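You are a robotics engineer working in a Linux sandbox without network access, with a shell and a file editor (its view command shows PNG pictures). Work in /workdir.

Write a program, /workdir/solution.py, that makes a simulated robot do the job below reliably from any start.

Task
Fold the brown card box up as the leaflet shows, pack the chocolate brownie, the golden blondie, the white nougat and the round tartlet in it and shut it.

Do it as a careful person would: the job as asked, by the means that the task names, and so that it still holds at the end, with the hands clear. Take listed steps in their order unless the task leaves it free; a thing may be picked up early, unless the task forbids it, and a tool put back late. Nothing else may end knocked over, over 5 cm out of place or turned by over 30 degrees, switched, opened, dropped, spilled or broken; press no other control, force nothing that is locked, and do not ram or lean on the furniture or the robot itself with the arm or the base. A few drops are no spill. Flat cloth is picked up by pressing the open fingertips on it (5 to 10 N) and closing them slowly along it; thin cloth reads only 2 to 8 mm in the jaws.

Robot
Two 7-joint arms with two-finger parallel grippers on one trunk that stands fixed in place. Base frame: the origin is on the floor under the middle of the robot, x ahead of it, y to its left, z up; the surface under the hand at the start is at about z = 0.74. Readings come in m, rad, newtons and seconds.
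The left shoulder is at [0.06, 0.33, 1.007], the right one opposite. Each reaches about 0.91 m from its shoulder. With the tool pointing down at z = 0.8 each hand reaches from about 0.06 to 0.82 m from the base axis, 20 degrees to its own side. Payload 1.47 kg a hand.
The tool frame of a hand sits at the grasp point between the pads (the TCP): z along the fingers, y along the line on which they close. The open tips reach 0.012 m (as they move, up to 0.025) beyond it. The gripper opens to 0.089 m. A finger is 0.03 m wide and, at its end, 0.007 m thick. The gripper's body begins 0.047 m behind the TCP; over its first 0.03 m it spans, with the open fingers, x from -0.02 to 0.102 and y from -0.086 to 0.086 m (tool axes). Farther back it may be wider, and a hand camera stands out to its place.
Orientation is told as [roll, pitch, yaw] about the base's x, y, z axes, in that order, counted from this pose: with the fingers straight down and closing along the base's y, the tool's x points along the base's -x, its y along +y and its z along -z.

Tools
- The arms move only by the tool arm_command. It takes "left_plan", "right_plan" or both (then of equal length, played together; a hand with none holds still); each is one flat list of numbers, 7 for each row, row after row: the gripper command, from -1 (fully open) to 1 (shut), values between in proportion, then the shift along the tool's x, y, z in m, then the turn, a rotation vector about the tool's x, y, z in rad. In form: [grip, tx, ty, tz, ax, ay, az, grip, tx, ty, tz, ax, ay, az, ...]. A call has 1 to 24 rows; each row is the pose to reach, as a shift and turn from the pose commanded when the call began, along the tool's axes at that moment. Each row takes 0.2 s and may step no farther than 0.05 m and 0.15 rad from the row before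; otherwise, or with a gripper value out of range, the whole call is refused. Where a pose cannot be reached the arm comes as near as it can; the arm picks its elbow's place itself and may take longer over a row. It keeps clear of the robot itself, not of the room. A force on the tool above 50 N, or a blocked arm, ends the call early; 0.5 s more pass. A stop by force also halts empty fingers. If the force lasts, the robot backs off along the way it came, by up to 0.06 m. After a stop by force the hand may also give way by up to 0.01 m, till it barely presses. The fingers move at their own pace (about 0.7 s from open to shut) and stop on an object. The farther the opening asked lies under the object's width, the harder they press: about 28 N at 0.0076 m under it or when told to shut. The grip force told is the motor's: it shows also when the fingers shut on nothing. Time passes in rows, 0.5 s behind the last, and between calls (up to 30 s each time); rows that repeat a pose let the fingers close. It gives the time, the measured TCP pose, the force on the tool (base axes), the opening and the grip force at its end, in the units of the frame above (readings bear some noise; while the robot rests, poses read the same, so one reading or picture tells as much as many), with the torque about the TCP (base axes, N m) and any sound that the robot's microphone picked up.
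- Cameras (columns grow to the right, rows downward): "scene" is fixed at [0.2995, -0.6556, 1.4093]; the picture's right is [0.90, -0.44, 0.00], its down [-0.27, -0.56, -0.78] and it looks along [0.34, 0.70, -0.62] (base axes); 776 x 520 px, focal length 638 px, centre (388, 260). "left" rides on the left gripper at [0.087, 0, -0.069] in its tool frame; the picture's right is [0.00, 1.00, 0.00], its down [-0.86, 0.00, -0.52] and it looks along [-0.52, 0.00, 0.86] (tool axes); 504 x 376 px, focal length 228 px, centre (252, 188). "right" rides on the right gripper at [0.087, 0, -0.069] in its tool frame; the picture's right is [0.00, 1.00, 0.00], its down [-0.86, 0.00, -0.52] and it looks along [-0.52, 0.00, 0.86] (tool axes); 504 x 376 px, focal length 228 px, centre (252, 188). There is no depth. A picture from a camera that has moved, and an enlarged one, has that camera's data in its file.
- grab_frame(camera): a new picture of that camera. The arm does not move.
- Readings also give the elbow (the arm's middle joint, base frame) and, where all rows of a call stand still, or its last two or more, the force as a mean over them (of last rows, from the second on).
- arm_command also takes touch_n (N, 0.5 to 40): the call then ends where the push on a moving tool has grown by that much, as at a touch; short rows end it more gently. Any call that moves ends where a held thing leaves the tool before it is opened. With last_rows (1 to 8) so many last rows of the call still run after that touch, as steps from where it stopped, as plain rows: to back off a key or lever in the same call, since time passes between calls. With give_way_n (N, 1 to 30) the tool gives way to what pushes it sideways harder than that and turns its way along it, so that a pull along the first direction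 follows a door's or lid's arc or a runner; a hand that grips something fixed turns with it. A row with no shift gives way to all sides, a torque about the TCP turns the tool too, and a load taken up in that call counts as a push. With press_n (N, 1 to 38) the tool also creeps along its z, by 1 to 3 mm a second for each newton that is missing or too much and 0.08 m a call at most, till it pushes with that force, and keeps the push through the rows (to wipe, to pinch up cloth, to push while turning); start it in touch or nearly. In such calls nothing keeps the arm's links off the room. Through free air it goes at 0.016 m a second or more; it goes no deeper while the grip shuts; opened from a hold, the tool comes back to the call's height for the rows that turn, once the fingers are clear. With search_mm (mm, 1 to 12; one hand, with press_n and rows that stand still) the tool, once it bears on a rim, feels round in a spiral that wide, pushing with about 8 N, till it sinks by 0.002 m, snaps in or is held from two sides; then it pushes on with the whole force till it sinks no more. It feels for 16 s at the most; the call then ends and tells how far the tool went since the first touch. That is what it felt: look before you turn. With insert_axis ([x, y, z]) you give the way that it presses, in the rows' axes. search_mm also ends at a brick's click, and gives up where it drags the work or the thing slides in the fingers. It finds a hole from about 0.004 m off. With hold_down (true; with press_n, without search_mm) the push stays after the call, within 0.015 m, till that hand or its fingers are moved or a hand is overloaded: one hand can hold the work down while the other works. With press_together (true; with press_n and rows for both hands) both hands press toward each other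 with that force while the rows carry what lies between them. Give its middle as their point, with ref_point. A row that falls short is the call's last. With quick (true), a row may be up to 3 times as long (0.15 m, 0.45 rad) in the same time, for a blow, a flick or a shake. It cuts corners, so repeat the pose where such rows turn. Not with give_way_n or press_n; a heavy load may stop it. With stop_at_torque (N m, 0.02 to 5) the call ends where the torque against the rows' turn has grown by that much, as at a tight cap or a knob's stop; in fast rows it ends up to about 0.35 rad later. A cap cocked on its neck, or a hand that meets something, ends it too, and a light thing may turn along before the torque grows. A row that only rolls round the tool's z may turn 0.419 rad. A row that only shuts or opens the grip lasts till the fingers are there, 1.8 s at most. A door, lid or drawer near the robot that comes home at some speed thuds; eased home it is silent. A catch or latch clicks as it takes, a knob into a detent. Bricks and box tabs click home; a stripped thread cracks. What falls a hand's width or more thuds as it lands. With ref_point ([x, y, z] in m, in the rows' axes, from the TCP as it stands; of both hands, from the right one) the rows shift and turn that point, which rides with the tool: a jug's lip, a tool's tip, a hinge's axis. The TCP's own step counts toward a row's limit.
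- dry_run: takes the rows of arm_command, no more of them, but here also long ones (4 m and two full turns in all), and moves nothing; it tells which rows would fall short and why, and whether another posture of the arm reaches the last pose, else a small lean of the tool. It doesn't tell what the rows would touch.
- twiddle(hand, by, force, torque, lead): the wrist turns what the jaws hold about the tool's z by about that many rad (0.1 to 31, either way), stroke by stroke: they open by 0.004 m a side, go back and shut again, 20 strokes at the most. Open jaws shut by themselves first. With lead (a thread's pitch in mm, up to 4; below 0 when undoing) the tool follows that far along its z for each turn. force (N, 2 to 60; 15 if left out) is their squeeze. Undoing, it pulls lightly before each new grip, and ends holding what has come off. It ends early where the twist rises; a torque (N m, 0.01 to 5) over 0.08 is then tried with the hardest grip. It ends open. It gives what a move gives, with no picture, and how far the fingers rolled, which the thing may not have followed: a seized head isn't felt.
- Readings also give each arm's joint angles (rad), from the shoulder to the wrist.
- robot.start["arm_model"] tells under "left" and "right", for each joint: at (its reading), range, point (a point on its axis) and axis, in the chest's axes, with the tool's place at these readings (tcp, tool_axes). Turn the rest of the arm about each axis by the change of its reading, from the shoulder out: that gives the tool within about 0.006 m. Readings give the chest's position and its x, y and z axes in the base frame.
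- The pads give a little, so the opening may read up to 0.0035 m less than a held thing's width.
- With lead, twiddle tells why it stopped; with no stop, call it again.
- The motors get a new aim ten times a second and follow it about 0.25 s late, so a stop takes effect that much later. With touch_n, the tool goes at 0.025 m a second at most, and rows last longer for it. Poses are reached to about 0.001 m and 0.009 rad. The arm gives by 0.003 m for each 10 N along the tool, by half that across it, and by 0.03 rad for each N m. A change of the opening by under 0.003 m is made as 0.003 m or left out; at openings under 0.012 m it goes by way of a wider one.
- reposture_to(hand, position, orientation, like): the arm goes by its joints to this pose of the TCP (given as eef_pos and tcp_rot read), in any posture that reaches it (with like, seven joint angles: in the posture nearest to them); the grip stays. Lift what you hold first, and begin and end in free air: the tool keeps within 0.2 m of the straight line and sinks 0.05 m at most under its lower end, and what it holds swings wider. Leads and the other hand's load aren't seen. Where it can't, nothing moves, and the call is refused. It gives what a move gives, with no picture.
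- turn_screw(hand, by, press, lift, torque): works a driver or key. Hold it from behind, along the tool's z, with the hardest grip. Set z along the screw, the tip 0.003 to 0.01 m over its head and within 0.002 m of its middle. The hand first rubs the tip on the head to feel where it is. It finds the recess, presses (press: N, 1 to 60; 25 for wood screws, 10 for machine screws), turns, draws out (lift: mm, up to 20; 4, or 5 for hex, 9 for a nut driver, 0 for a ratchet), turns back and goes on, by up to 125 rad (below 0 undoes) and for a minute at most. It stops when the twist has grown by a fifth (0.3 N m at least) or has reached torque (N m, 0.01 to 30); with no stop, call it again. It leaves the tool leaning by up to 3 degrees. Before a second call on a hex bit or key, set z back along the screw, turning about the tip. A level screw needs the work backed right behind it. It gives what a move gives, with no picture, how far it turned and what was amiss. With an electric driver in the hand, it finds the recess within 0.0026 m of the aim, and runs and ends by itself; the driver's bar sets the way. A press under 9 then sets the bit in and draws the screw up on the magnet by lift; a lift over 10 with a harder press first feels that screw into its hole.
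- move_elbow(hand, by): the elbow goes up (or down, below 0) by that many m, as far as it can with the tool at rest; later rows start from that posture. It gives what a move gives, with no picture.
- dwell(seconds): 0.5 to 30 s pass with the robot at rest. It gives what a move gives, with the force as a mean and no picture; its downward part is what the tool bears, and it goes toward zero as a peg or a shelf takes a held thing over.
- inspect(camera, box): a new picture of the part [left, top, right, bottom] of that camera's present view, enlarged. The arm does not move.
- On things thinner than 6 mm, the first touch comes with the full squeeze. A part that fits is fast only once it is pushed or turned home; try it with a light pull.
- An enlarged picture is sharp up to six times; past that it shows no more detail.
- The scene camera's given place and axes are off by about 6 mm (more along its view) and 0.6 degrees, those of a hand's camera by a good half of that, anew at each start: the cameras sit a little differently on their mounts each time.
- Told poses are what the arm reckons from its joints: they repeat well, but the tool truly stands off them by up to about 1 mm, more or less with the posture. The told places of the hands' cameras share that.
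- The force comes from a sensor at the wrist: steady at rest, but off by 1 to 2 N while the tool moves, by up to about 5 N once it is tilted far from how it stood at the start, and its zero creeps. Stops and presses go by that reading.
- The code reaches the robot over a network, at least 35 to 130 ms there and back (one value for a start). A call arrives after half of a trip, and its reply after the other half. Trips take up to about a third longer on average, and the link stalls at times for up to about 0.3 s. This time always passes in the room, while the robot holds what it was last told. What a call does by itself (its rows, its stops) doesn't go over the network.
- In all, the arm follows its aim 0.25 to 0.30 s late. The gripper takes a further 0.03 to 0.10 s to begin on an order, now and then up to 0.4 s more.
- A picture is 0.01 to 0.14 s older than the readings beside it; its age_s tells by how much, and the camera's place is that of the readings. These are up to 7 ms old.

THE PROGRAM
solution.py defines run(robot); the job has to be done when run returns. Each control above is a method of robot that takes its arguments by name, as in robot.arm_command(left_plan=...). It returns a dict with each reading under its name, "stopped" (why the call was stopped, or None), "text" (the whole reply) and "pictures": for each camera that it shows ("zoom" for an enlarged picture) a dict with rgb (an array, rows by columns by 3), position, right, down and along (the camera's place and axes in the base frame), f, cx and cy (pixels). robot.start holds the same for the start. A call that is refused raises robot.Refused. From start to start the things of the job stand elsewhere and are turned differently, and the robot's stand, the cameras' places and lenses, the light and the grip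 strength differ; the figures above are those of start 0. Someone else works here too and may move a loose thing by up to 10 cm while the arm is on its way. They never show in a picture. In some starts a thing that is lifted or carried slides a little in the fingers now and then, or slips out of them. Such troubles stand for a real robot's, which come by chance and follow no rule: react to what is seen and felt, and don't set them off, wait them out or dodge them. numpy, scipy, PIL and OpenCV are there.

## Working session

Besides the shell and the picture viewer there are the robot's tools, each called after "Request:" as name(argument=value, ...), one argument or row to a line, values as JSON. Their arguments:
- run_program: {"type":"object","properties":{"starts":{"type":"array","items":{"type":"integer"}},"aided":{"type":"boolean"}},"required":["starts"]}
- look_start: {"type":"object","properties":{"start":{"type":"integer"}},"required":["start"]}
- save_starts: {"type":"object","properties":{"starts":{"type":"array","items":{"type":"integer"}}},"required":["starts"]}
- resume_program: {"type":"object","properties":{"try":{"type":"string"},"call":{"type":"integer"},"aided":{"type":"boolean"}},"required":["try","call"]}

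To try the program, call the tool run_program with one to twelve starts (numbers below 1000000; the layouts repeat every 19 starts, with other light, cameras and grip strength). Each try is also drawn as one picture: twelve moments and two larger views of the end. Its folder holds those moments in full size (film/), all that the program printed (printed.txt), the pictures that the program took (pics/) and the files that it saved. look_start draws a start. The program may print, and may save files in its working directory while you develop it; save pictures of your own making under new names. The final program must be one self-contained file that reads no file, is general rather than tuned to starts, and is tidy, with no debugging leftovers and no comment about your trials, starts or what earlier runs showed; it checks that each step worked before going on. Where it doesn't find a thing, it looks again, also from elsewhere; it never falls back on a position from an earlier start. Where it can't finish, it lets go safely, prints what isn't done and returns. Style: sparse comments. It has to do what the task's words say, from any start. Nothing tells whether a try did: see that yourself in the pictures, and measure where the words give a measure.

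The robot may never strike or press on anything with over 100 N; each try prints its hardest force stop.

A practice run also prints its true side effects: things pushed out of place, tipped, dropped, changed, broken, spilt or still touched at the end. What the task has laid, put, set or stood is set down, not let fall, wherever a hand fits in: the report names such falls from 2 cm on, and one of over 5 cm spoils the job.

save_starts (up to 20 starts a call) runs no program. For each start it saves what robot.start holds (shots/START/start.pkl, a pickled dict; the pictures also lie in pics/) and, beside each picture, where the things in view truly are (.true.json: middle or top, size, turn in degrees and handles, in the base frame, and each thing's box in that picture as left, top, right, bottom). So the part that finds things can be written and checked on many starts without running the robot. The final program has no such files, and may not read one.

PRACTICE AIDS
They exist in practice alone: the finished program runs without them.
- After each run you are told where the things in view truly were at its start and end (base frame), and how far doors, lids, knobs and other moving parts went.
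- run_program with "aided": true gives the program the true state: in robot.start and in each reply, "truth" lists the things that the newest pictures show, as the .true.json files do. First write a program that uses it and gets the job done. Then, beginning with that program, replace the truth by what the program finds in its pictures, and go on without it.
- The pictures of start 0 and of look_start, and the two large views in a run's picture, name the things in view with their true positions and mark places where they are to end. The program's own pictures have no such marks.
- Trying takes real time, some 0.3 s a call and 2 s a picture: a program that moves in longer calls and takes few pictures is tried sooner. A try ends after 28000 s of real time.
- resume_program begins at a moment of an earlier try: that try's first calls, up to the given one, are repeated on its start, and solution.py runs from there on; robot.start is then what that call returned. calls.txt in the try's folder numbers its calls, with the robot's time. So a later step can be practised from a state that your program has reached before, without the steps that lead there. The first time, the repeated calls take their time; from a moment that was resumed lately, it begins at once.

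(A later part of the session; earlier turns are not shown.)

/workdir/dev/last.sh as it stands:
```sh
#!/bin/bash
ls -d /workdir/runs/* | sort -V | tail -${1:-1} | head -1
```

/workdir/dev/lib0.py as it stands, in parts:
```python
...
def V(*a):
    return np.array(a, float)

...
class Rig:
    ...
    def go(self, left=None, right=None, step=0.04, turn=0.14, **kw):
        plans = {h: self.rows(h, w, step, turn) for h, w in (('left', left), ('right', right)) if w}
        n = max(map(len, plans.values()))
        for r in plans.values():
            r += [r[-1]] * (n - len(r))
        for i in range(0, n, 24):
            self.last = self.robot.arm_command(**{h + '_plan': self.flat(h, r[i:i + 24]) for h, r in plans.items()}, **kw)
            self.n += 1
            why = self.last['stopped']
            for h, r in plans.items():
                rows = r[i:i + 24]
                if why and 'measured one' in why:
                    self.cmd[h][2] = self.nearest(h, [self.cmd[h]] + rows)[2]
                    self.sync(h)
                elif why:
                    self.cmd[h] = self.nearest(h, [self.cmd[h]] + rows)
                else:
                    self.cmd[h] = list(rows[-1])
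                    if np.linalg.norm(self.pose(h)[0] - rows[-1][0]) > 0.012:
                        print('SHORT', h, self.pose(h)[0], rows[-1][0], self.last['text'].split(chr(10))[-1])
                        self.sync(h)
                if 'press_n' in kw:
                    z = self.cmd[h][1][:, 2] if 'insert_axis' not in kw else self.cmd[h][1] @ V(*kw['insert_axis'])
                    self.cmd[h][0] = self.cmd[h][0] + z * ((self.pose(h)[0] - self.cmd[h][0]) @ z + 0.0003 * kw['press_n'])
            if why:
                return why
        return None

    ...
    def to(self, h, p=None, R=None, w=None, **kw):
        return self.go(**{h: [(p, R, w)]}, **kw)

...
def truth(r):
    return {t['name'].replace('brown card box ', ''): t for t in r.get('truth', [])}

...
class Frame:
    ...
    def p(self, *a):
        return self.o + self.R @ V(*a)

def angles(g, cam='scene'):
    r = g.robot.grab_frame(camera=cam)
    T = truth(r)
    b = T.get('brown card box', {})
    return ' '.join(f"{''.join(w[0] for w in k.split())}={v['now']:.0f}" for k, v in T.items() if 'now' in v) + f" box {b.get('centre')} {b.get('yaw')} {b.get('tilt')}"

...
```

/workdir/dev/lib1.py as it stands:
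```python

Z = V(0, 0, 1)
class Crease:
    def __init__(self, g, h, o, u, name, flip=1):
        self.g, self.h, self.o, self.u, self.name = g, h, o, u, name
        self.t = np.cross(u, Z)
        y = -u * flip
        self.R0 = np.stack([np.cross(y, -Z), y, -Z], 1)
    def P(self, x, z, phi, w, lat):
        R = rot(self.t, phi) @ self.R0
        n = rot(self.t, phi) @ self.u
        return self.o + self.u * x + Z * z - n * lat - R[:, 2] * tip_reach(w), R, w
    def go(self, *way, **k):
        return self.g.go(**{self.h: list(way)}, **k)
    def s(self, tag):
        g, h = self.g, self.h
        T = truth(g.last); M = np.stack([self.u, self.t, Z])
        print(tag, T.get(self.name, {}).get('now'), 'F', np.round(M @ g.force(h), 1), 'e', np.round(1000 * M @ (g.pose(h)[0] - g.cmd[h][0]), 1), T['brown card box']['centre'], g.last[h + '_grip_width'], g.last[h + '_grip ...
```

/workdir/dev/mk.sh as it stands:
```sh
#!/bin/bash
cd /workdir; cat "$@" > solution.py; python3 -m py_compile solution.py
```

View /workdir/view/o.png

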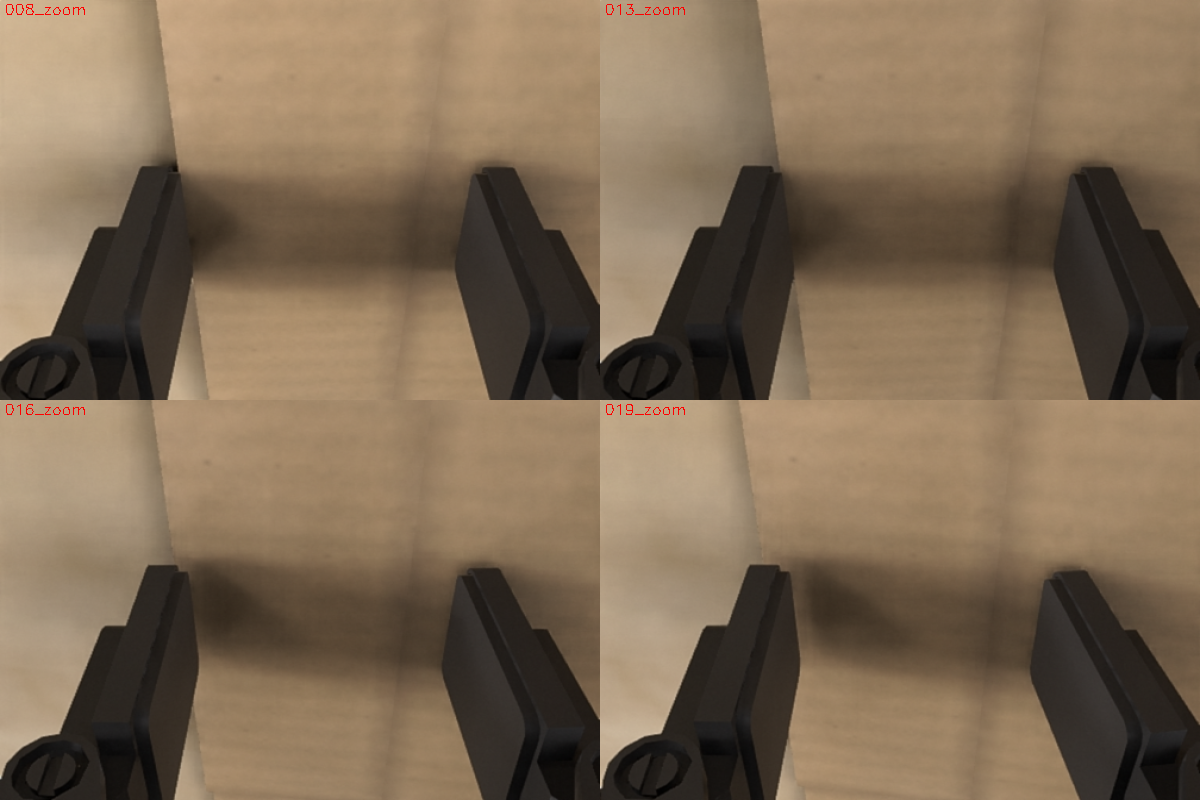

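```bash
cd /workdir; cat > dev/e6.py <<'E'

def run(robot):
    g = Rig(robot)
    h, sg, name = 'right', -1, 'left side'
    g.to('left', V(0.35, 0.45, 1.0))
    B = Frame(truth(robot.start)['brown card box'])
    C = Crease(g, h, B.p(sg * 0.0865, 0, 0), sg * B.R[:, 0], name, sg)
    P, go, s = C.P, C.go, C.s
    d = 0.028; L = 0.045
    w = L + d + 0.005
    x = -d - 0.006
    go(P(x, 0.05, -2, w, -w / 2 - 0.006))
    go(P(x, 0.010, -2, w, -w / 2 - 0.006))
    go(P(x, -0.003, -2, w, -w / 2 - 0.006), step=0.001, touch_n=2); s('touch')
    z0 = 0.003 + g.cmd[h][0][2] - P(x, 0.003, -2, w, -w / 2 - 0.006)[0][2]
    z = z0 - 0.012
    go(P(x, z, -2, w, -w / 2 - 0.006), step=0.003); s('press')
    w = L + d - 0.007
    go(P(x, z, -2, w, -w / 2 - 0.006), step=0.003); s('close')
    for a in (5, 10, 15, 20, 30, 40, 50, 60, 70):
        ex, ez = L * math.cos(math.radians(a)) + d, L * math.sin(math.radians(a))
        phi = math.degrees(math.atan2(ez, ex)) - 2
        w = math.hypot(ex, ez) - 0.007 - a * 0.00005
        why = go(P(x, z, phi, w, -w / 2 - 0.006), turn=0.05); s(f'{a} phi {phi:.0f} w {w:.4f}')
        if why: return
    w = 0.085
    go(P(x, z0 + 0.002, phi, w, -w / 2 - 0.006), step=0.003); s('open')
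    go(P(x, z0 + 0.002, 20, w, -w / 2 - 0.006), P(-0.004, z0 + 0.002, 0, 0.06, -0.03)); s('up')
    if truth(g.last)[name]['now'] > 20:
        z = z0 - 0.008
        go(P(-0.004, z, 0, 0.06, -0.03)); s('press')
        for w in (0.03, 0.02, 0.012, 0.003):
            go(P(-0.004, z, 0, w, -w / 2), step=0.002); s(w)
        go(P(-0.004, z0 + 0.004, 0, 0.05, -0.025), step=0.004); s('open')
        for phi in (15, 30, 45):
            go(P(-0.004, z, 0, 0.05, -0.025), P(-0.004, z, 0, 0.008, -0.004), step=0.003)
            go(P(-0.004, z0 + 0.007, 0, 0.008, -0.004), step=0.003)
            go(P(0, z0 + 0.007, 0, 0.0, 0), (None, None, None), (None, None, None)); s('grip')
            for k in (1, 2, 3):
                f = phi * k / 3
                go(P(-0.009 * math.sin(math.radians(f)), z0 - 0.004 + 0.009 * math.cos(math.radians(f)), f, 0.0, 0), turn=0.06); s(f'over {f}'); print(g.last[h + '_moment'])
            go(P(-0.012 * math.sin(math.radians(phi)), z0 - 0.0015 + 0.012 * math.cos(math.radians(phi)), phi, 0.05, -0.02), step=0.002); s('rel')
            go(P(-0.01, 0.08, phi, 0.05, -0.01)); s('free')
            robot.dwell(seconds=15); go((None, None, None)); s('wait')
            go(P(0, 0.08, 0, 0.06, 0.0), P(0, 0.005, 0, 0.06, 0.0))
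    go(P(0, 0.1, 0, 0.06, 0))
    print(angles(g))
E
dev/mk.sh dev/lib0.py dev/lib1.py dev/e6.py
```

```text
(no output)
```

Request:
run_program(
  starts=[2],
  aided=true,
)

```text
start 2: the program ran to its end; ended at 15 s after 8 calls; force stops 0; side effects: bake box is still touched; picture: runs/012_start2/film.png
truly, at the start (base frame, m): brown card box middle [0.539, -0.055, 0.741], turned -86.0 degrees; chocolate brownie middle [0.549, 0.183, 0.76], turned 7.0 degrees; brown card box inside top [0.541, -0.055, 0.743], turned -86.0 degrees; golden blondie middle [0.639, 0.188, 0.76], turned -3.0 degrees; white nougat middle [0.544, 0.273, 0.76], turned 0.0 degrees; round tartlet middle [0.633, 0.278, 0.76], turned 3.0 degrees; brown card box inner wall middle [0.389, -0.064, 0.741], turned to -0.0 degrees (shut 90.0, open 0.0); brown card box wall top middle [0.414, -0.063, 0.741], turned to -0.0 degrees (shut 90.0, open 0.0); brown card box front wall middle [0.44, -0.061, 0.741], turned to -0.0 degrees (shut 90.0, open 0.0); brown card box right front ear middle [0.445, -0.17, 0.741], turned to -0.0 degrees (shut 90.0, open 0.0); brown card box left front ear middle [0.431, 0.048, 0.741], turned to -0.0 degrees (shut 90.0, open 0.0); square board middle [0.591, 0.231, 0.745], turned 3.0 degrees; brown card box right side middle [0.546, -0.164, 0.741], turned to 0.0 degrees (shut 90.0, open 0.0); brown card box left side middle [0.533, 0.054, 0.741], turned to 0.0 degrees (shut 90.0, open 0.0); brown card box back wall middle [0.638, -0.049, 0.741], turned to -0.0 degrees (shut 90.0, open 0.0); brown card box right back ear middle [0.645, -0.158, 0.741], turned to 0.0 degrees (shut 90.0, open 0.0)
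truly, at the end (base frame, m): brown card box middle [0.542, -0.063, 0.741], turned -86.0 degrees; chocolate brownie middle [0.549, 0.183, 0.76], turned 7.0 degrees; brown card box inside top [0.544, -0.063, 0.743], turned -86.0 degrees; golden blondie middle [0.639, 0.188, 0.76], turned -3.0 degrees; white nougat middle [0.544, 0.273, 0.76], turned 0.0 degrees; round tartlet middle [0.633, 0.278, 0.76], turned 3.0 degrees; brown card box left side middle [0.534, 0.046, 0.742], turned to 0.9 degrees (shut 90.0, open 0.0); brown card box left back ear middle [0.633, 0.052, 0.742], turned to 0.0 degrees (shut 90.0, open 0.0); brown card box left front ear middle [0.433, 0.038, 0.742], turned to 0.1 degrees (shut 90.0, open 0.0); brown card box front wall middle [0.443, -0.07, 0.742], turned to 0.1 degrees (shut 90.0, open 0.0); brown card box back wall middle [0.641, -0.056, 0.741], turned to 0.0 degrees (shut 90.0, open 0.0); brown card box wall top middle [0.417, -0.072, 0.742], turned to -0.0 degrees (shut 90.0, open 0.0); brown card box inner wall middle [0.392, -0.074, 0.742], turned to -0.0 degrees (shut 90.0, open 0.0); brown card box left lid wing middle [0.731, 0.049, 0.742], turned to 0.0 degrees (shut 90.0, open 0.0); square board middle [0.591, 0.231, 0.745], turned 3.0 degrees; brown card box right side middle [0.55, -0.172, 0.742], turned to 0.0 degrees (shut 90.0, open 0.0)
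truly, parts that move: brown card box inner wall turns from 90 (shut) to 0 (open) degrees: -0 at the start, -0 to -0 on the way, -0 at the end; brown card box wall top turns from 90 (shut) to 0 (open) degrees: -0 at the start, -0 to -0 on the way, -0 at the end; brown card box front wall turns from 90 (shut) to 0 (open) degrees: -0 at the start, -0 to 0.1 on the way, 0.1 at the end; brown card box right front ear turns from 90 (shut) to 0 (open) degrees: -0 at the start, -0 to -0 on the way, -0 at the end; brown card box left front ear turns from 90 (shut) to 0 (open) degrees: -0 at the start, -0 to 0.1 on the way, 0.1 at the end; brown card box right side turns from 90 (shut) to 0 (open) degrees: 0 at the start, 0 to 0 on the way, 0 at the end; brown card box left side turns from 90 (shut) to 0 (open) degrees: 0 at the start, 0 to 2 on the way, 0.9 at the end; brown card box back wall turns from 90 (shut) to 0 (open) degrees: -0 at the start, -0 to -0 on the way, 0 at the end
touch 0.0 F [ 0.4 -0.2  0.7] e [0.2 0.3 0. ] [0.539, -0.055, 0.742] 0.0779 0.3 stopped in row 11 (right hand): the force on the tool c
press 0.0 F [-2.3 -6.1 16.8] e [ 1.5  0.7 10.3] [0.54, -0.055, 0.741] 0.0809 7.5 
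SHORT right [0.5343 0.0436 0.7605] [0.5326 0.037  0.7494] chest axes: [[1.0, 0.0, 0.0003], [0.0, 1.0, -0.0001], [-0.0003, 0.0001, 1.0]]
close 0.2 F [ 5.6  0.4 12.9] e [0. 0. 0.] [0.541, -0.054, 0.741] 0.0687 10.1 
5 phi 1 w 0.0657 2.0 F [ 8.3  0.1 21.9] e [3.7 2.2 7.8] [0.541, -0.055, 0.741] 0.0728 20.6 
10 phi 4 w 0.0652 0.9 F [-0.1 -0.8  3.2] e [0. 0. 0.] [0.542, -0.063, 0.741] 0.0666 0.8 stopped in row 2 (right hand): the held thing left the
```

```bash
cd /workdir; R=$(dev/last.sh); head -c -1900 $R/printed.txt | cut -c1-200
```

```text
(no output)
```

```bash
cd /workdir; sed -i 's/> 0.012:/> 0.025:/' dev/lib0.py; cat > dev/e7.py <<'E'

def run(robot):
    g = Rig(robot)
    h, sg, name = 'right', 1, 'right side'
    B = Frame(truth(robot.start)['brown card box'])
    C = Crease(g, h, B.p(sg * 0.0865, 0, 0), sg * B.R[:, 0], name, sg)
    H = Crease(g, 'left', B.p(0.0865, 0, 0), B.R[:, 0], name, 1)
    P, go, s = C.P, C.go, C.s
    L = 0.045; w = 0.03
    g.go(left=[H.P(-0.075, 0.03, 35, 0, 0)], right=[P(L + 0.006, 0.06, -6, w, w / 2)])
    H.go(H.P(-0.075, -0.003, 35, 0, 0), step=0.003, touch_n=3)
    H.go(*[(None, None, None)] * 5, press_n=25, hold_down=True, insert_axis=list(g.cmd['left'][1].T @ V(0, 0, -1)))
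    go(P(L + 0.006, 0.008, -6, w, w / 2))
    go(P(L + 0.006, -0.003, -6, w, w / 2), step=0.001, touch_n=2); s('touch')
    z0 = g.cmd[h][0][2] - P(L + 0.006, 0, -6, w, w / 2)[0][2]; print(z0)
    def arc(a, pre, dz=0): return P(L * math.cos(math.radians(a)) - pre, z0 + L * math.sin(math.radians(a)) + dz, -6, w, w / 2)
    go(arc(0, 0.007), step=0.003); s('pre')
    for a in (4, 8, 12, 16, 20, 25):
        go(arc(a, 0.007), step=0.004); s(a)
    go(arc(25, -0.008)); s('off')
    go(arc(0, -0.008)); s('down')
    if truth(g.last)[name]['now'] < 4: return
    a0 = truth(g.last)[name]['now']
    go(P(L - 0.006, z0, -6, w, w / 2), step=0.003); s('pre')
    dz = -L * math.sin(math.radians(a0))
    for a in (15, 20, 25, 30, 40, 50, 60, 70):
        go(arc(a, 0.005, dz), step=0.004); s(a)
    for X in (0.025, 0.035, 0.05):
        go(P(X, 0.034, -6, w, w / 2), step=0.004); s(f'back {X}')
    w = 0.05
    for X in (0.05, 0.02, 0.012, 0.006, 0, -0.004, 0, 0.004, 0.008, 0.012, 0.016, 0.025, 0.04, 0, -0.008, -0.014, -0.008, 0, 0.004, 0.008, 0.012, 0.02, 0.04):
        go(P(X, 0.03, -6, w, w / 2), step=0.004); go((None, None, None), (None, None, None)); s(f'X {X}')
    robot.dwell(seconds=30); go((None, None, None)); s('wait')
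E
dev/mk.sh dev/lib0.py dev/lib1.py dev/e7.py
```

```text
(no output)
```

Request:
run_program(
  starts=[2],
  aided=true,
)

```text
start 2: the program ran to its end; ended at 18 s after 14 calls; force stops 0; side effects: bake box is still touched; bake box right side is still touched; picture: runs/013_start2/film.png
truly, at the start (base frame, m): brown card box middle [0.539, -0.055, 0.741], turned -86.0 degrees; chocolate brownie middle [0.549, 0.183, 0.76], turned 7.0 degrees; brown card box inside top [0.541, -0.055, 0.743], turned -86.0 degrees; golden blondie middle [0.639, 0.188, 0.76], turned -3.0 degrees; white nougat middle [0.544, 0.273, 0.76], turned 0.0 degrees; round tartlet middle [0.633, 0.278, 0.76], turned 3.0 degrees; brown card box inner wall middle [0.389, -0.064, 0.741], turned to -0.0 degrees (shut 90.0, open 0.0); brown card box wall top middle [0.414, -0.063, 0.741], turned to -0.0 degrees (shut 90.0, open 0.0); brown card box front wall middle [0.44, -0.061, 0.741], turned to -0.0 degrees (shut 90.0, open 0.0); brown card box right front ear middle [0.445, -0.17, 0.741], turned to -0.0 degrees (shut 90.0, open 0.0); brown card box left front ear middle [0.431, 0.048, 0.741], turned to -0.0 degrees (shut 90.0, open 0.0); square board middle [0.591, 0.231, 0.745], turned 3.0 degrees; brown card box right side middle [0.546, -0.164, 0.741], turned to 0.0 degrees (shut 90.0, open 0.0); brown card box left side middle [0.533, 0.054, 0.741], turned to 0.0 degrees (shut 90.0, open 0.0); brown card box back wall middle [0.638, -0.049, 0.741], turned to -0.0 degrees (shut 90.0, open 0.0); brown card box right back ear middle [0.645, -0.158, 0.741], turned to 0.0 degrees (shut 90.0, open 0.0)
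truly, at the end (base frame, m): brown card box middle [0.541, -0.057, 0.741], turned -87.0 degrees; chocolate brownie middle [0.549, 0.183, 0.76], turned 7.0 degrees; brown card box inside top [0.543, -0.057, 0.743], turned -87.0 degrees; golden blondie middle [0.639, 0.188, 0.76], turned -3.0 degrees; white nougat middle [0.544, 0.273, 0.76], turned 0.0 degrees; round tartlet middle [0.633, 0.278, 0.76], turned 3.0 degrees; brown card box right side middle [0.548, -0.166, 0.743], turned to 3.9 degrees (shut 90.0, open 0.0); brown card box front wall middle [0.442, -0.063, 0.742], turned to 0.0 degrees (shut 90.0, open 0.0); brown card box back wall middle [0.64, -0.051, 0.741], turned to 0.0 degrees (shut 90.0, open 0.0); brown card box right back ear middle [0.646, -0.159, 0.743], turned to 0.0 degrees (shut 90.0, open 0.0); brown card box right front ear middle [0.446, -0.172, 0.743], turned to 0.0 degrees (shut 90.0, open 0.0); brown card box left side middle [0.535, 0.052, 0.742], turned to 0.0 degrees (shut 90.0, open 0.0); brown card box wall top middle [0.416, -0.064, 0.742], turned to -0.0 degrees (shut 90.0, open 0.0); brown card box left back ear middle [0.633, 0.058, 0.742], turned to 0.0 degrees (shut 90.0, open 0.0); brown card box left front ear middle [0.433, 0.046, 0.742], turned to 0.0 degrees (shut 90.0, open 0.0); brown card box inner wall middle [0.391, -0.066, 0.742], turned to -0.0 degrees (shut 90.0, open 0.0)
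truly, parts that move: brown card box inner wall turns from 90 (shut) to 0 (open) degrees: -0 at the start, -0 to -0 on the way, -0 at the end; brown card box wall top turns from 90 (shut) to 0 (open) degrees: -0 at the start, -0 to -0 on the way, -0 at the end; brown card box front wall turns from 90 (shut) to 0 (open) degrees: -0 at the start, -0 to -0 on the way, 0 at the end; brown card box right front ear turns from 90 (shut) to 0 (open) degrees: -0 at the start, -0 to -0 on the way, 0 at the end; brown card box left front ear turns from 90 (shut) to 0 (open) degrees: -0 at the start, -0 to -0 on the way, 0 at the end; brown card box right side turns from 90 (shut) to 0 (open) degrees: 0 at the start, 0 to 22.3 on the way, 3.9 at the end; brown card box left side turns from 90 (shut) to 0 (open) degrees: 0 at the start, 0 to 0 on the way, 0 at the end; brown card box back wall turns from 90 (shut) to 0 (open) degrees: -0 at the start, -0 to -0 on the way, 0 at the end
touch 0.0 F [-0.4 -0.1 -0.1] e [-0.5  1.5  0. ] [0.541, -0.057, 0.741] 0.0299 0.1 stopped in row 10 (right hand): the force on the tool c
0.0007182039510836846
pre -0.0 F [9.  0.5 0.9] e [ 6.9  0.9 -0.2] [0.541, -0.057, 0.741] 0.0316 4.6 
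4 1.6 F [ 8.8  1.  -0.1] e [ 7.   0.7 -2. ] [0.541, -0.057, 0.741] 0.0316 4.3 
8 5.8 F [ 9.1  0.  -0.5] e [ 7.1  0.9 -2. ] [0.541, -0.057, 0.741] 0.0316 4.9 
12 9.6 F [ 8.5 -0.3 -1.6] e [ 7.   0.7 -2. ] [0.541, -0.057, 0.741] 0.0316 4.1 
16 12.9 F [ 9.5 -0.3 -2.2] e [ 7.2  0.7 -2.6] [0.541, -0.057, 0.741] 0.0316 4.5 
20 16.7 F [ 9.4 -0.1 -1.9] e [ 7.2  0.7 -2.4] [0.541, -0.057, 0.741] 0.0316 5.1 
25 22.3 F [ 8.7  0.1 -1.5] e [ 7.3  0.7 -2.1] [0.541, -0.057, 0.741] 0.0316 4.4 
off 4.8 F [-0.8  0.   0. ] e [-0.3  0.9 -0.4] [0.541, -0.057, 0.741] 0.0299 0.1 
down 3.9 F [-0.2  0.1  1.6] e [-0.2  0.9  0.3] [0.541, -0.057, 0.741] 0.0299 0.0
```

```bash
cd /workdir; R=$(dev/last.sh); head -c -1900 $R/printed.txt | cut -c1-200
```

```text
(no output)
```

```bash
cd /workdir; python3 - <<'E'
s=open('dev/e7.py').read()
a=s.index("    for a in (4, 8"); b=s.index("    for X in (0.025, 0.035")
s=s[:a]+"""    go(*[arc(a, 0.007) for a in range(4, 41, 4)], step=0.004); s(40)
    go(arc(40, -0.02)); s('off')
    go(P(L + 0.008, z0 + 0.002, -6, w, w / 2)); s('down')
    if truth(g.last)[name]['now'] < 8: return
    w = 0.06
    go(P(L + 0.008, z0 + 0.005, -20, w, w / 2)); s('lean')
    for X, z in ((0.035, 0.005), (0.028, 0.008), (0.02, 0.012), (0.012, 0.016), (0.006, 0.02)):
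        go(P(X, z, -20, w, w / 2), step=0.004); s(X)
"""+s[b:]
s=s.replace("P(X, 0.034, -6","P(X, 0.02, -20").replace("    w = 0.05\n","")
open('dev/e7.py','w').write(s)
E
dev/mk.sh dev/lib0.py dev/lib1.py dev/e7.py
```

```text
(no output)
```

Request:
run_program(
  starts=[2],
  aided=true,
)

```text
start 2: the program ran to its end; ended at 108 s after 66 calls; force stops 0; side effects: bake box is still touched; picture: runs/014_start2/film.png
truly, at the start (base frame, m): brown card box middle [0.539, -0.055, 0.741], turned -86.0 degrees; chocolate brownie middle [0.549, 0.183, 0.76], turned 7.0 degrees; brown card box inside top [0.541, -0.055, 0.743], turned -86.0 degrees; golden blondie middle [0.639, 0.188, 0.76], turned -3.0 degrees; white nougat middle [0.544, 0.273, 0.76], turned 0.0 degrees; round tartlet middle [0.633, 0.278, 0.76], turned 3.0 degrees; brown card box inner wall middle [0.389, -0.064, 0.741], turned to -0.0 degrees (shut 90.0, open 0.0); brown card box wall top middle [0.414, -0.063, 0.741], turned to -0.0 degrees (shut 90.0, open 0.0); brown card box front wall middle [0.44, -0.061, 0.741], turned to -0.0 degrees (shut 90.0, open 0.0); brown card box right front ear middle [0.445, -0.17, 0.741], turned to -0.0 degrees (shut 90.0, open 0.0); brown card box left front ear middle [0.431, 0.048, 0.741], turned to -0.0 degrees (shut 90.0, open 0.0); square board middle [0.591, 0.231, 0.745], turned 3.0 degrees; brown card box right side middle [0.546, -0.164, 0.741], turned to 0.0 degrees (shut 90.0, open 0.0); brown card box left side middle [0.533, 0.054, 0.741], turned to 0.0 degrees (shut 90.0, open 0.0); brown card box back wall middle [0.638, -0.049, 0.741], turned to -0.0 degrees (shut 90.0, open 0.0); brown card box right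 back ear middle [0.645, -0.158, 0.741], turned to 0.0 degrees (shut 90.0, open 0.0)
truly, at the end (base frame, m): brown card box middle [0.544, -0.057, 0.741], turned -87.0 degrees; chocolate brownie middle [0.549, 0.183, 0.76], turned 7.0 degrees; brown card box inside top [0.546, -0.057, 0.743], turned -87.0 degrees; golden blondie middle [0.639, 0.188, 0.76], turned -3.0 degrees; white nougat middle [0.544, 0.273, 0.76], turned 0.0 degrees; round tartlet middle [0.633, 0.278, 0.76], turned 3.0 degrees; brown card box right side middle [0.549, -0.162, 0.754], turned to 33.0 degrees (shut 90.0, open 0.0); brown card box front wall middle [0.445, -0.062, 0.742], turned to 0.0 degrees (shut 90.0, open 0.0); brown card box back wall middle [0.643, -0.051, 0.741], turned to 0.0 degrees (shut 90.0, open 0.0); brown card box right front ear middle [0.448, -0.167, 0.754], turned to 0.0 degrees (shut 90.0, open 0.0); brown card box left side middle [0.538, 0.052, 0.742], turned to 0.0 degrees (shut 90.0, open 0.0); brown card box right back ear middle [0.648, -0.156, 0.754], turned to 0.0 degrees (shut 90.0, open 0.0); brown card box wall top middle [0.419, -0.063, 0.742], turned to -0.0 degrees (shut 90.0, open 0.0); brown card box left back ear middle [0.637, 0.057, 0.742], turned to 0.0 degrees (shut 90.0, open 0.0); brown card box left front ear middle [0.436, 0.047, 0.742], turned to 0.0 degrees (shut 90.0, open 0.0); brown card box inner wall middle [0.393, -0.065, 0.742], turned to -0.0 degrees (shut 90.0, open 0.0)
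truly, parts that move: brown card box inner wall turns from 90 (shut) to 0 (open) degrees: -0 at the start, -0 to -0 on the way, -0 at the end; brown card box wall top turns from 90 (shut) to 0 (open) degrees: -0 at the start, -0 to -0 on the way, -0 at the end; brown card box front wall turns from 90 (shut) to 0 (open) degrees: -0 at the start, -0 to -0 on the way, 0 at the end; brown card box right front ear turns from 90 (shut) to 0 (open) degrees: -0 at the start, -0 to -0 on the way, 0 at the end; brown card box left front ear turns from 90 (shut) to 0 (open) degrees: -0 at the start, -0 to -0 on the way, 0 at the end; brown card box right side turns from 90 (shut) to 0 (open) degrees: 0 at the start, 0 to 69.5 on the way, 33 at the end; brown card box left side turns from 90 (shut) to 0 (open) degrees: 0 at the start, 0 to 0 on the way, 0 at the end; brown card box back wall turns from 90 (shut) to 0 (open) degrees: -0 at the start, -0 to -0 on the way, 0 at the end
.2 -1.8  0.8] [0.542, -0.057, 0.741] 0.0615 4.3 
0.012 60.8 F [ 4.8 -1.   0.6] e [ 3.5 -1.1  0.7] [0.542, -0.057, 0.741] 0.0612 2.9 
0.006 69.5 F [ 5.1 -2.3 -2.1] e [ 3.  -0.7 -0.6] [0.542, -0.057, 0.741] 0.0612 2.3 
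back 0.025 51.7 F [ 0.5 -0.5 -1.3] e [-0.3  0.5  0.4] [0.542, -0.057, 0.741] 0.0605 0.9 
back 0.035 38.9 F [ 0.5 -0.2  0. ] e [-0.4  0.6  0.5] [0.542, -0.057, 0.741] 0.0598 0.5 
back 0.05 33.1 F [ 0.  -0.1  0.1] e [-1.   0.7  0.1] [0.542, -0.057, 0.741] 0.0598 0.1 
X 0.05 33.1 F [-0.7 -0.2  0.1] e [ 0.9  0.5 -0.3] [0.542, -0.057, 0.741] 0.0598 0.0 
X 0.02 33.1 F [-0.3 -0.3 -0.5] e [ 0.4  0.9 -0.1] [0.542, -0.057, 0.741] 0.0598 0.0 
X 0.012 33.1 F [-0.4 -0.2 -0.1] e [ 0.6  0.6 -0.4] [0.542, -0.057, 0.741] 0.0598 0.2 
X 0.006 33.1 F [ 0.3 -0.6  1.5] e [0.4 0.5 0.4] [0.542, -0.057, 0.741] 0.0598 0.7 
X 0 33.1 F [ 5.8 -0.3  1.4] e [4.1 0.5 0.1] [0.542, -0.057, 0.741] 0.0595 0.0 
X -0.004 33.1 F [10.2  2.   3.2] e [ 6.9 -0.1  0.4] [0.542, -0.057, 0.741] 0.0588 0.0 
X 0 33.1 F [6.2 0.8 2.5] e [ 3.9 -0.1  0.4] [0.542, -0.057, 0.741] 0.0595 0.0 
X 0.004 33.1 F [ 2.4 -0.4  2.3] e [1.4 0.2 0.5] [0.542, -0.057, 0.741] 0.0598 0.6 
X 0.008 33.1 F [-0.1 -0.2  0.1] e [ 0.5  0.8 -0.2] [0.542, -0.057, 0.741] 0.0598 0.0 
X 0.012 33.1 F [-0.7 -0.2  0.2] e [0.  0.7 0.3] [0.542, -0.057, 0.741] 0.0598 0.0 
X 0.016 33.1 F [-0.5 -0.6 -0.3] e [ 0.5  0.9 -0.3] [0.542, -0.057, 0.741] 0.0598 0.0 
X 0.025 33.1 F [-0.5 -0.2  0. ] e [-0.1  0.8  0.3] [0.542, -0.057, 0.741] 0.0598 0.1 
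X 0.04 33.1 F [-0.2 -0.5 -0.3] e [0.6 0.6 0.1] [0.542, -0.057, 0.741] 0.0598 0.1 
X 0 33.1 F [6.3 0.4 1.6] e [4.4 0.  0.1] [0.542, -0.057, 0.741] 0.0595 0.1 
X -0.008 33.1 F [14.7  3.6  5.2] e [10.  -0.7  0.8] [0.542, -0.057, 0.741] 0.0581 0.1 
X -0.014 33.1 F [19.   3.6  7.6] e [12.  -2.3  2. ] [0.543, -0.055, 0.741] 0.0575 0.0 
X -0.008 33.1 F [12.4  1.5  4.9] e [ 8.1 -2.   1.7] [0.543, -0.055, 0.741] 0.0585 0.0 
X 0 33.1 F [ 4.4 -0.2  2.9] e [ 2.3 -1.3  1.4] [0.543, -0.055, 0.741] 0.0598 0.0 
X 0.004 33.1 F [ 1.  -1.3  2.2] e [0.5 0.2 0.8] [0.543, -0.056, 0.741] 0.0605 0.9 
X 0.008 33.1 F [-0.2 -0.2 -0.5] e [-0.2  0.8 -0. ] [0.543, -0.056, 0.741] 0.0598 0.1 
X 0.012 33.1 F [-0.5 -0.3 -0.5] e [ 0.   0.4 -0.3] [0.544, -0.056, 0.741] 0.0598 0.0 
X 0.02 33.1 F [-0.4 -0.5 -0.4] e [ 0.3  0.1 -0.1] [0.544, -0.056, 0.741] 0.0598 0.1 
X 0.04 33.1 F [-0.5 -0.6 -0.2] e [ 0.2  0.8 -0.5] [0.544, -0.056, 0.741] 0.0598 0.0 
wait 33.0 F [-0.7 -0.5 -0.1] e [ 0.2  0.8 -0.6] [0.544, -0.057, 0.741] 0.0598 0.0
```

```bash
cd /workdir; R=$(dev/last.sh); head -c -1900 $R/printed.txt | cut -c1-200
```

```text
touch 0.0 F [-0.6 -0.1  0.1] e [-0.1  1.3  0. ] [0.541, -0.057, 0.741] 0.0299 0.1 stopped in row 9 (right hand): the force on the tool ch
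0.0007182039510836846
pre -0.0 F [10.2  0.1  0.8] e [ 7.2  1.  -0.4] [0.541, -0.057, 0.741] 0.0316 5.2 
40 40.4 F [9.1 1.3 2.5] e [ 6.6  0.8 -0.3] [0.541, -0.057, 0.741] 0.0316 4.9 
off 15.0 F [-0.1 -0.1 -0.1] e [0.3 1.  0.2] [0.541, -0.057, 0.741] 0.0299 0.1 
down 9.8 F [ 0.  -0.1  1.4] e [-0.2  0.7  0.3] [0.541, -0.057, 0.741] 0.0296 0.1 
lean 11.7 F [-0.3 -0.3 -0.3] e [-0.9  0.1 -0.1] [0.541, -0.057, 0.741] 0.0598 0.1 
0.035 12.9 F [10.9  1.6  2. ] e [ 7.8 -0.3  0.7] [0.541, -0.057, 0.741] 0.0626 5.9 
0.028 29.3 F [9.6 0.1 2.1] e [ 7.1 -2.3  1.1] [0.542, -0.057, 0.741] 0.0619 5.4 
0.02 45.9 F [ 7.6 -0.8  1.3] e [ 5.2 -1.8  0.8] [0.542, -0.057, 0.741] 0.0615 4.3 
0.012 60.8 F [ 4.8 -1.   0.6] e [ 3.5 -1.1  0.7] [0.542, -0.057, 0.741] 0.0612 2.9 
0.006 69.5 F [ 5.1 -2.3 -2.1] e [ 3.  -0.7 -0.6] [0.542, -0.057, 0.741] 0.0612 2.3 
back 0.025 51.7 F [ 0.5 -0.5 -1.3] e [-0.3  0.5  0.4] [0.542, -0.057, 0.741] 0.0605 0.9 
back 0.035 38.9 F [ 0.5 -0.2  0. ] e [-0.4  0.6  0.5] [0.542, -0.057, 0.741] 0.0598 0.5 
back 0.05 33.1 F [ 0.  -0.1  0.1] e [-1.   0.7  0.1] [0.542, -0.057, 0.741] 0.0598 0.1 
X 0.05 33.1 F [-0.7 -0.2  0.1] e [ 0.9  0.5 -0.3] [0.542, -0.057, 0.741] 0.0598 0.0 
X 0.02 33.1 F [-0.3 -0.3 -0.5] e
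```

```bash
cd /workdir; python3 - <<'E'
s=open('dev/e7.py').read()
a=s.index("    go(*[arc(a, 0.007)")
s=s[:a]+"""    go(*[arc(a, 0.007) for a in range(4, 49, 4)], step=0.004); s(48)
    go(arc(48, -0.02)); s('off')
    w = 0.05
    go(P(L + 0.008, z0 + 0.008, -25, w, w / 2)); s('lean')
    go(P(0.028, 0.010, -25, w, w / 2), P(0.012, 0.016, -25, w, w / 2), step=0.004); s('in')
    go(P(0.06, 0.02, -25, w, w / 2)); s('off')
    go(P(0.09, 0.05, -45, 0, 0), P(0.06, 0.008, -55, 0, 0.0)); s('closed')
    H.go(H.P(-0.075, 0.02, 35, 0, 0), H.P(-0.12, 0.02, 35, 0, 0))
    H.go(H.P(-0.12, -0.003, 35, 0, 0), step=0.003, touch_n=3)
    H.go(*[(None, None, None)] * 5, press_n=25, hold_down=True, insert_axis=list(g.cmd['left'][1].T @ V(0, 0, -1)))
    def face(a, r=0.033, off=0.0):
        c, sn = math.cos(math.radians(a)), math.sin(math.radians(a))
        n = 0.0065 + off
        return P(r * c + n * sn, 0.0015 + r * sn - n * c, min(0, max(-55, (a - 135) * 0.7)), 0, 0)
    for top in (90, 90, 110, 130, 150, 170, 185, 185):
        a0 = max(35, int(truth(g.last)[name]['now']) - 5)
        go(face(a0, off=0.006))
        go(*[face(a) for a in np.linspace(a0, top, 12)], step=0.004); s(f'top {top}')
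        if top == 185: robot.dwell(seconds=5); go((None, None, None)); s('held')
        go(*[face(a) for a in np.linspace(top, top - 15, 3)], step=0.004); s(f'  -15')
        go(*[face(a) for a in np.linspace(top - 15, top - 30, 3)], step=0.004); s(f'  -30')
        go(*[face(a, off=0.003) for a in np.linspace(top - 30, max(35, top - 110), 8)], step=0.006); s('  free')
    robot.dwell(seconds=30); go((None, None, None)); s('wait')
"""
open('dev/e8.py','w').write(s)
E
dev/mk.sh dev/lib0.py dev/lib1.py dev/e8.py
```

```text
(no output)
```

Request:
run_program(
  starts=[2],
  aided=true,
)

```text
start 2: the program ran to its end; ended at 174 s after 62 calls; force stops 0; side effects: bake box is still touched; picture: runs/015_start2/film.png
truly, at the start (base frame, m): brown card box middle [0.539, -0.055, 0.741], turned -86.0 degrees; chocolate brownie middle [0.549, 0.183, 0.76], turned 7.0 degrees; brown card box inside top [0.541, -0.055, 0.743], turned -86.0 degrees; golden blondie middle [0.639, 0.188, 0.76], turned -3.0 degrees; white nougat middle [0.544, 0.273, 0.76], turned 0.0 degrees; round tartlet middle [0.633, 0.278, 0.76], turned 3.0 degrees; brown card box inner wall middle [0.389, -0.064, 0.741], turned to -0.0 degrees (shut 90.0, open 0.0); brown card box wall top middle [0.414, -0.063, 0.741], turned to -0.0 degrees (shut 90.0, open 0.0); brown card box front wall middle [0.44, -0.061, 0.741], turned to -0.0 degrees (shut 90.0, open 0.0); brown card box right front ear middle [0.445, -0.17, 0.741], turned to -0.0 degrees (shut 90.0, open 0.0); brown card box left front ear middle [0.431, 0.048, 0.741], turned to -0.0 degrees (shut 90.0, open 0.0); square board middle [0.591, 0.231, 0.745], turned 3.0 degrees; brown card box right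 side middle [0.546, -0.164, 0.741], turned to 0.0 degrees (shut 90.0, open 0.0); brown card box left side middle [0.533, 0.054, 0.741], turned to 0.0 degrees (shut 90.0, open 0.0); brown card box back wall middle [0.638, -0.049, 0.741], turned to -0.0 degrees (shut 90.0, open 0.0); brown card box right back ear middle [0.645, -0.158, 0.741], turned to 0.0 degrees (shut 90.0, open 0.0)
truly, at the end (base frame, m): brown card box middle [0.545, -0.057, 0.741], turned -86.0 degrees; chocolate brownie middle [0.549, 0.183, 0.76], turned 7.0 degrees; brown card box inside top [0.547, -0.057, 0.743], turned -86.0 degrees; golden blondie middle [0.639, 0.188, 0.76], turned -3.0 degrees; white nougat middle [0.544, 0.273, 0.76], turned 0.0 degrees; round tartlet middle [0.633, 0.278, 0.76], turned 3.0 degrees; brown card box right side middle [0.55, -0.141, 0.764], turned to 96.5 degrees (shut 90.0, open 0.0); brown card box left side middle [0.538, 0.052, 0.742], turned to 0.0 degrees (shut 90.0, open 0.0); brown card box right front ear middle [0.458, -0.167, 0.766], turned to -45.2 degrees (shut 90.0, open 0.0); brown card box right back ear middle [0.642, -0.153, 0.766], turned to -45.2 degrees (shut 90.0, open 0.0); brown card box front wall middle [0.446, -0.063, 0.742], turned to 0.0 degrees (shut 90.0, open 0.0); brown card box back wall middle [0.644, -0.051, 0.741], turned to 0.0 degrees (shut 90.0, open 0.0); brown card box left back ear middle [0.637, 0.058, 0.742], turned to 0.1 degrees (shut 90.0, open 0.0); brown card box left front ear middle [0.437, 0.045, 0.742], turned to 0.1 degrees (shut 90.0, open 0.0); brown card box wall top middle [0.42, -0.065, 0.742], turned to -0.0 degrees (shut 90.0, open 0.0); brown card box inner wall middle [0.395, -0.066,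 0.742], turned to -0.0 degrees (shut 90.0, open 0.0)
truly, parts that move: brown card box inner wall turns from 90 (shut) to 0 (open) degrees: -0 at the start, -0 to -0 on the way, -0 at the end; brown card box wall top turns from 90 (shut) to 0 (open) degrees: -0 at the start, -0 to -0 on the way, -0 at the end; brown card box front wall turns from 90 (shut) to 0 (open) degrees: -0 at the start, -0 to -0 on the way, 0 at the end; brown card box right front ear turns from 90 (shut) to 0 (open) degrees: -0 at the start, -78.9 to -0 on the way, -45.2 at the end; brown card box left front ear turns from 90 (shut) to 0 (open) degrees: -0 at the start, -0 to 0.1 on the way, 0.1 at the end; brown card box right side turns from 90 (shut) to 0 (open) degrees: 0 at the start, 0 to 161.4 on the way, 96.5 at the end; brown card box left side turns from 90 (shut) to 0 (open) degrees: 0 at the start, 0 to 0 on the way, 0 at the end; brown card box back wall turns from 90 (shut) to 0 (open) degrees: -0 at the start, -0 to -0 on the way, 0 at the end
.8  0.1] [0.543, -0.056, 0.741] 0.0 22.4 
  -15 77.3 F [ 2.  -1.8  1.3] e [-0.3 -0.3  0.8] [0.543, -0.056, 0.741] 0.0 22.5 
  -30 63.7 F [2.3 0.2 2.1] e [-0.1  0.2  1.9] [0.543, -0.056, 0.741] 0.0 22.9 
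  free 39.5 F [8.6 4.1 6.6] e [3.4 0.  3.6] [0.543, -0.056, 0.741] 0.0 22.5 
top 110 108.7 F [ 3.4 -0.2 -0.5] e [ 0.8 -0.7 -0.5] [0.543, -0.056, 0.741] 0.0 22.6 
  -15 96.7 F [2.1 0.4 0. ] e [-0.8 -0.2  0.2] [0.543, -0.056, 0.741] 0.0 22.8 
  -30 82.3 F [ 1.6  0.3 -0.8] e [-0.7 -0.4  0.4] [0.543, -0.056, 0.741] 0.0 22.7 
  free 39.3 F [9.  5.2 6.8] e [3.5 0.1 3.6] [0.543, -0.056, 0.741] 0.0 22.4 
top 130 128.4 F [2.8 0.4 0.5] e [ 0.8 -0.  -0.6] [0.543, -0.056, 0.741] 0.0 22.1 
  -15 114.8 F [ 1.8 -1.2  1.1] e [-0.3 -0.   0.6] [0.543, -0.056, 0.741] 0.0 22.5 
  -30 101.4 F [ 1.1 -1.  -0.2] e [-0.5 -0.1  0.6] [0.543, -0.056, 0.741] 0.0 22.7 
  free 64.8 F [-0.5 -0.3 -0.7] e [-1.   0.1 -0.4] [0.543, -0.056, 0.741] 0.0 22.2 
top 150 140.2 F [7.3 2.8 5.9] e [ 2.5 -0.7  2.4] [0.544, -0.056, 0.741] 0.0 22.0 
  -15 134.3 F [ 2.  -0.7  0.2] e [-0.6 -0.6  0.1] [0.544, -0.056, 0.741] 0.0 22.6 
  -30 121.0 F [ 1.2 -0.   1.2] e [-1.  -0.3 -0. ] [0.544, -0.057, 0.741] 0.0 22.3 
  free 76.0 F [-0.4 -0.6 -1.2] e [-0.9 -0.1  0. ] [0.544, -0.057, 0.741] 0.0 22.8 
top 170 149.2 F [12.4  6.8 15.4] e [ 4.6 -0.5  7. ] [0.544, -0.057, 0.741] 0.0 22.4 
  -15 149.0 F [3.5 0.1 2.3] e [ 0.7 -1.1  0.9] [0.544, -0.057, 0.741] 0.0 22.2 
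  -30 138.6 F [ 0.6 -1.5  1.3] e [-0.8 -0.2  0.8] [0.544, -0.057, 0.741] 0.0 22.5 
  free 84.8 F [-0.2 -0.5 -0.9] e [-0.9 -0.6  0.8] [0.544, -0.057, 0.741] 0.0 23.1 
top 185 161.1 F [10.7  6.5 20. ] e [ 2.4 -0.8  8.9] [0.544, -0.057, 0.741] 0.0 22.7 
held 161.2 F [10.1  5.7 19.6] e [ 2.3 -1.1  8.8] [0.544, -0.056, 0.741] 0.0 22.2 
  -15 159.1 F [4.4 1.  6. ] e [ 1.1 -1.4  2.2] [0.544, -0.056, 0.741] 0.0 23.2 
  -30 151.1 F [ 0.9 -1.5  1.5] e [-0.7 -0.8  0.4] [0.544, -0.056, 0.741] 0.0 22.3 
  free 95.8 F [-0.6 -0.5 -0.4] e [-1.3  0.4  0.4] [0.544, -0.057, 0.741] 0.0 22.3 
top 185 161.4 F [11.4  9.5 22.8] e [3.5 0.2 8.4] [0.545, -0.057, 0.741] 0.0 22.1 
held 161.3 F [10.6  8.5 22.3] e [ 3.2 -0.3  8.5] [0.545, -0.056, 0.741] 0.0 22.0 
  -15 159.3 F [4.7 1.5 6.8] e [ 1.7 -0.4  1.6] [0.545, -0.056, 0.741] 0.0 22.6 
  -30 151.0 F [ 0.5 -1.3  1.8] e [ 0.1 -0.2 -0.3] [0.545, -0.056, 0.741] 0.0 22.7 
  free 96.6 F [-0.8 -0.5 -0.6] e [-1.4  0.6 -0.4] [0.545, -0.056, 0.741] 0.0 22.8 
wait 96.5 F [-1.  -0.2 -0.6] e [-1.3  0.5 -0.4] [0.545, -0.057, 0.741] 0.0 22.4
```

```bash
cd /workdir; R=$(dev/last.sh); head -c -1900 $R/printed.txt | cut -c1-200
```

```text
touch 0.0 F [-0.6 -0.1  0.1] e [-0.1  1.3  0. ] [0.541, -0.057, 0.741] 0.0299 0.1 stopped in row 9 (right hand): the force on the tool ch
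0.0007182039510836846
pre -0.0 F [10.4  0.3  0.9] e [ 7.2  0.7 -0.4] [0.541, -0.057, 0.741] 0.0316 5.3 
48 50.3 F [8.3 1.9 3.5] e [5.7 0.4 0.6] [0.541, -0.057, 0.741] 0.0316 4.5 
off 20.6 F [-0.3 -0.2  0. ] e [-0.2  1.2 -0.1] [0.541, -0.057, 0.741] 0.0299 0.0 
lean 20.6 F [-0.3 -0.4 -0.2] e [ 0.2  0.6 -0.5] [0.541, -0.057, 0.741] 0.05 0.0 
in 58.0 F [ 5.1 -0.9  0. ] e [ 3.4  0.  -0.5] [0.541, -0.057, 0.741] 0.0507 2.7 
off 26.1 F [-0.7 -0.5 -0.1] e [-0.1  0.5  0.4] [0.541, -0.057, 0.741] 0.05 0.0 
closed 26.1 F [-0.1 -0.3 -0.7] e [-0.3  0.4  0.2] [0.541, -0.057, 0.741] 0.0 22.5 
top 90 88.6 F [ 3.2 -1.7 -0.4] e [ 1.  -1.5  0.1] [0.542, -0.056, 0.741] 0.0 22.3 
  -15 77.4 F [ 1.9 -1.   0.6] e [-0.8 -0.5  0.9] [0.542, -0.056, 0.741] 0.0 23.0 
  -30 63.6 F [2.7 0.4 2.4] e [-0.1 -0.1  1.8] [0.542, -0.056, 0.741] 0.0 22.6 
  free 39.1 F [8.3 3.4 6. ] e [ 3.5 -0.1  3.3] [0.542, -0.056, 0.741] 0.0 22.4 
top 90 90.0 F [ 3.3 -1.3  1. ] e [ 0.3 -0.8  0.1] [0.543, -0.056, 0.741] 0.0 22.4 
  -15 77.3 F [ 2.  -1.8  1.3] e [-0.3 -0.3  0.8] [0.543, -0.056, 0.741] 0.0 22.5 
  -30 63.7 F [2.3 0.2 2.1] e [-0.1  0.2  1.9] [0.543, -0.056, 0.741] 0.0 22.9 
  free 39.5 F [8.6 4.1 6.6] e [3.4 0.  3.6] [0.543, -0.056, 0.741] 0.0 22.5 
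top 110 108.7 F [ 3.4 -0.2 -0.5] e [ 0.8 -0.7 -0.5] [0.543, -0.056, 0.741] 0.0 22.6 
  -15 96.7 F [2.1 0.4 0. ] e [-0.8 -0.2  0.2] [0.543, -0.056, 0.741] 0.0 22.8 
  -30 82.3 F [ 1.6  0.3 -0.8] e [-0.7 -0.4  0.4] [0.543, -0.056, 0.741] 0.0 22.7 
  free 39.3 F [9.  5.2 6.8] e [3.5 0.1 3.6] [0.543, -0.056, 0.741] 0.0 22.
```

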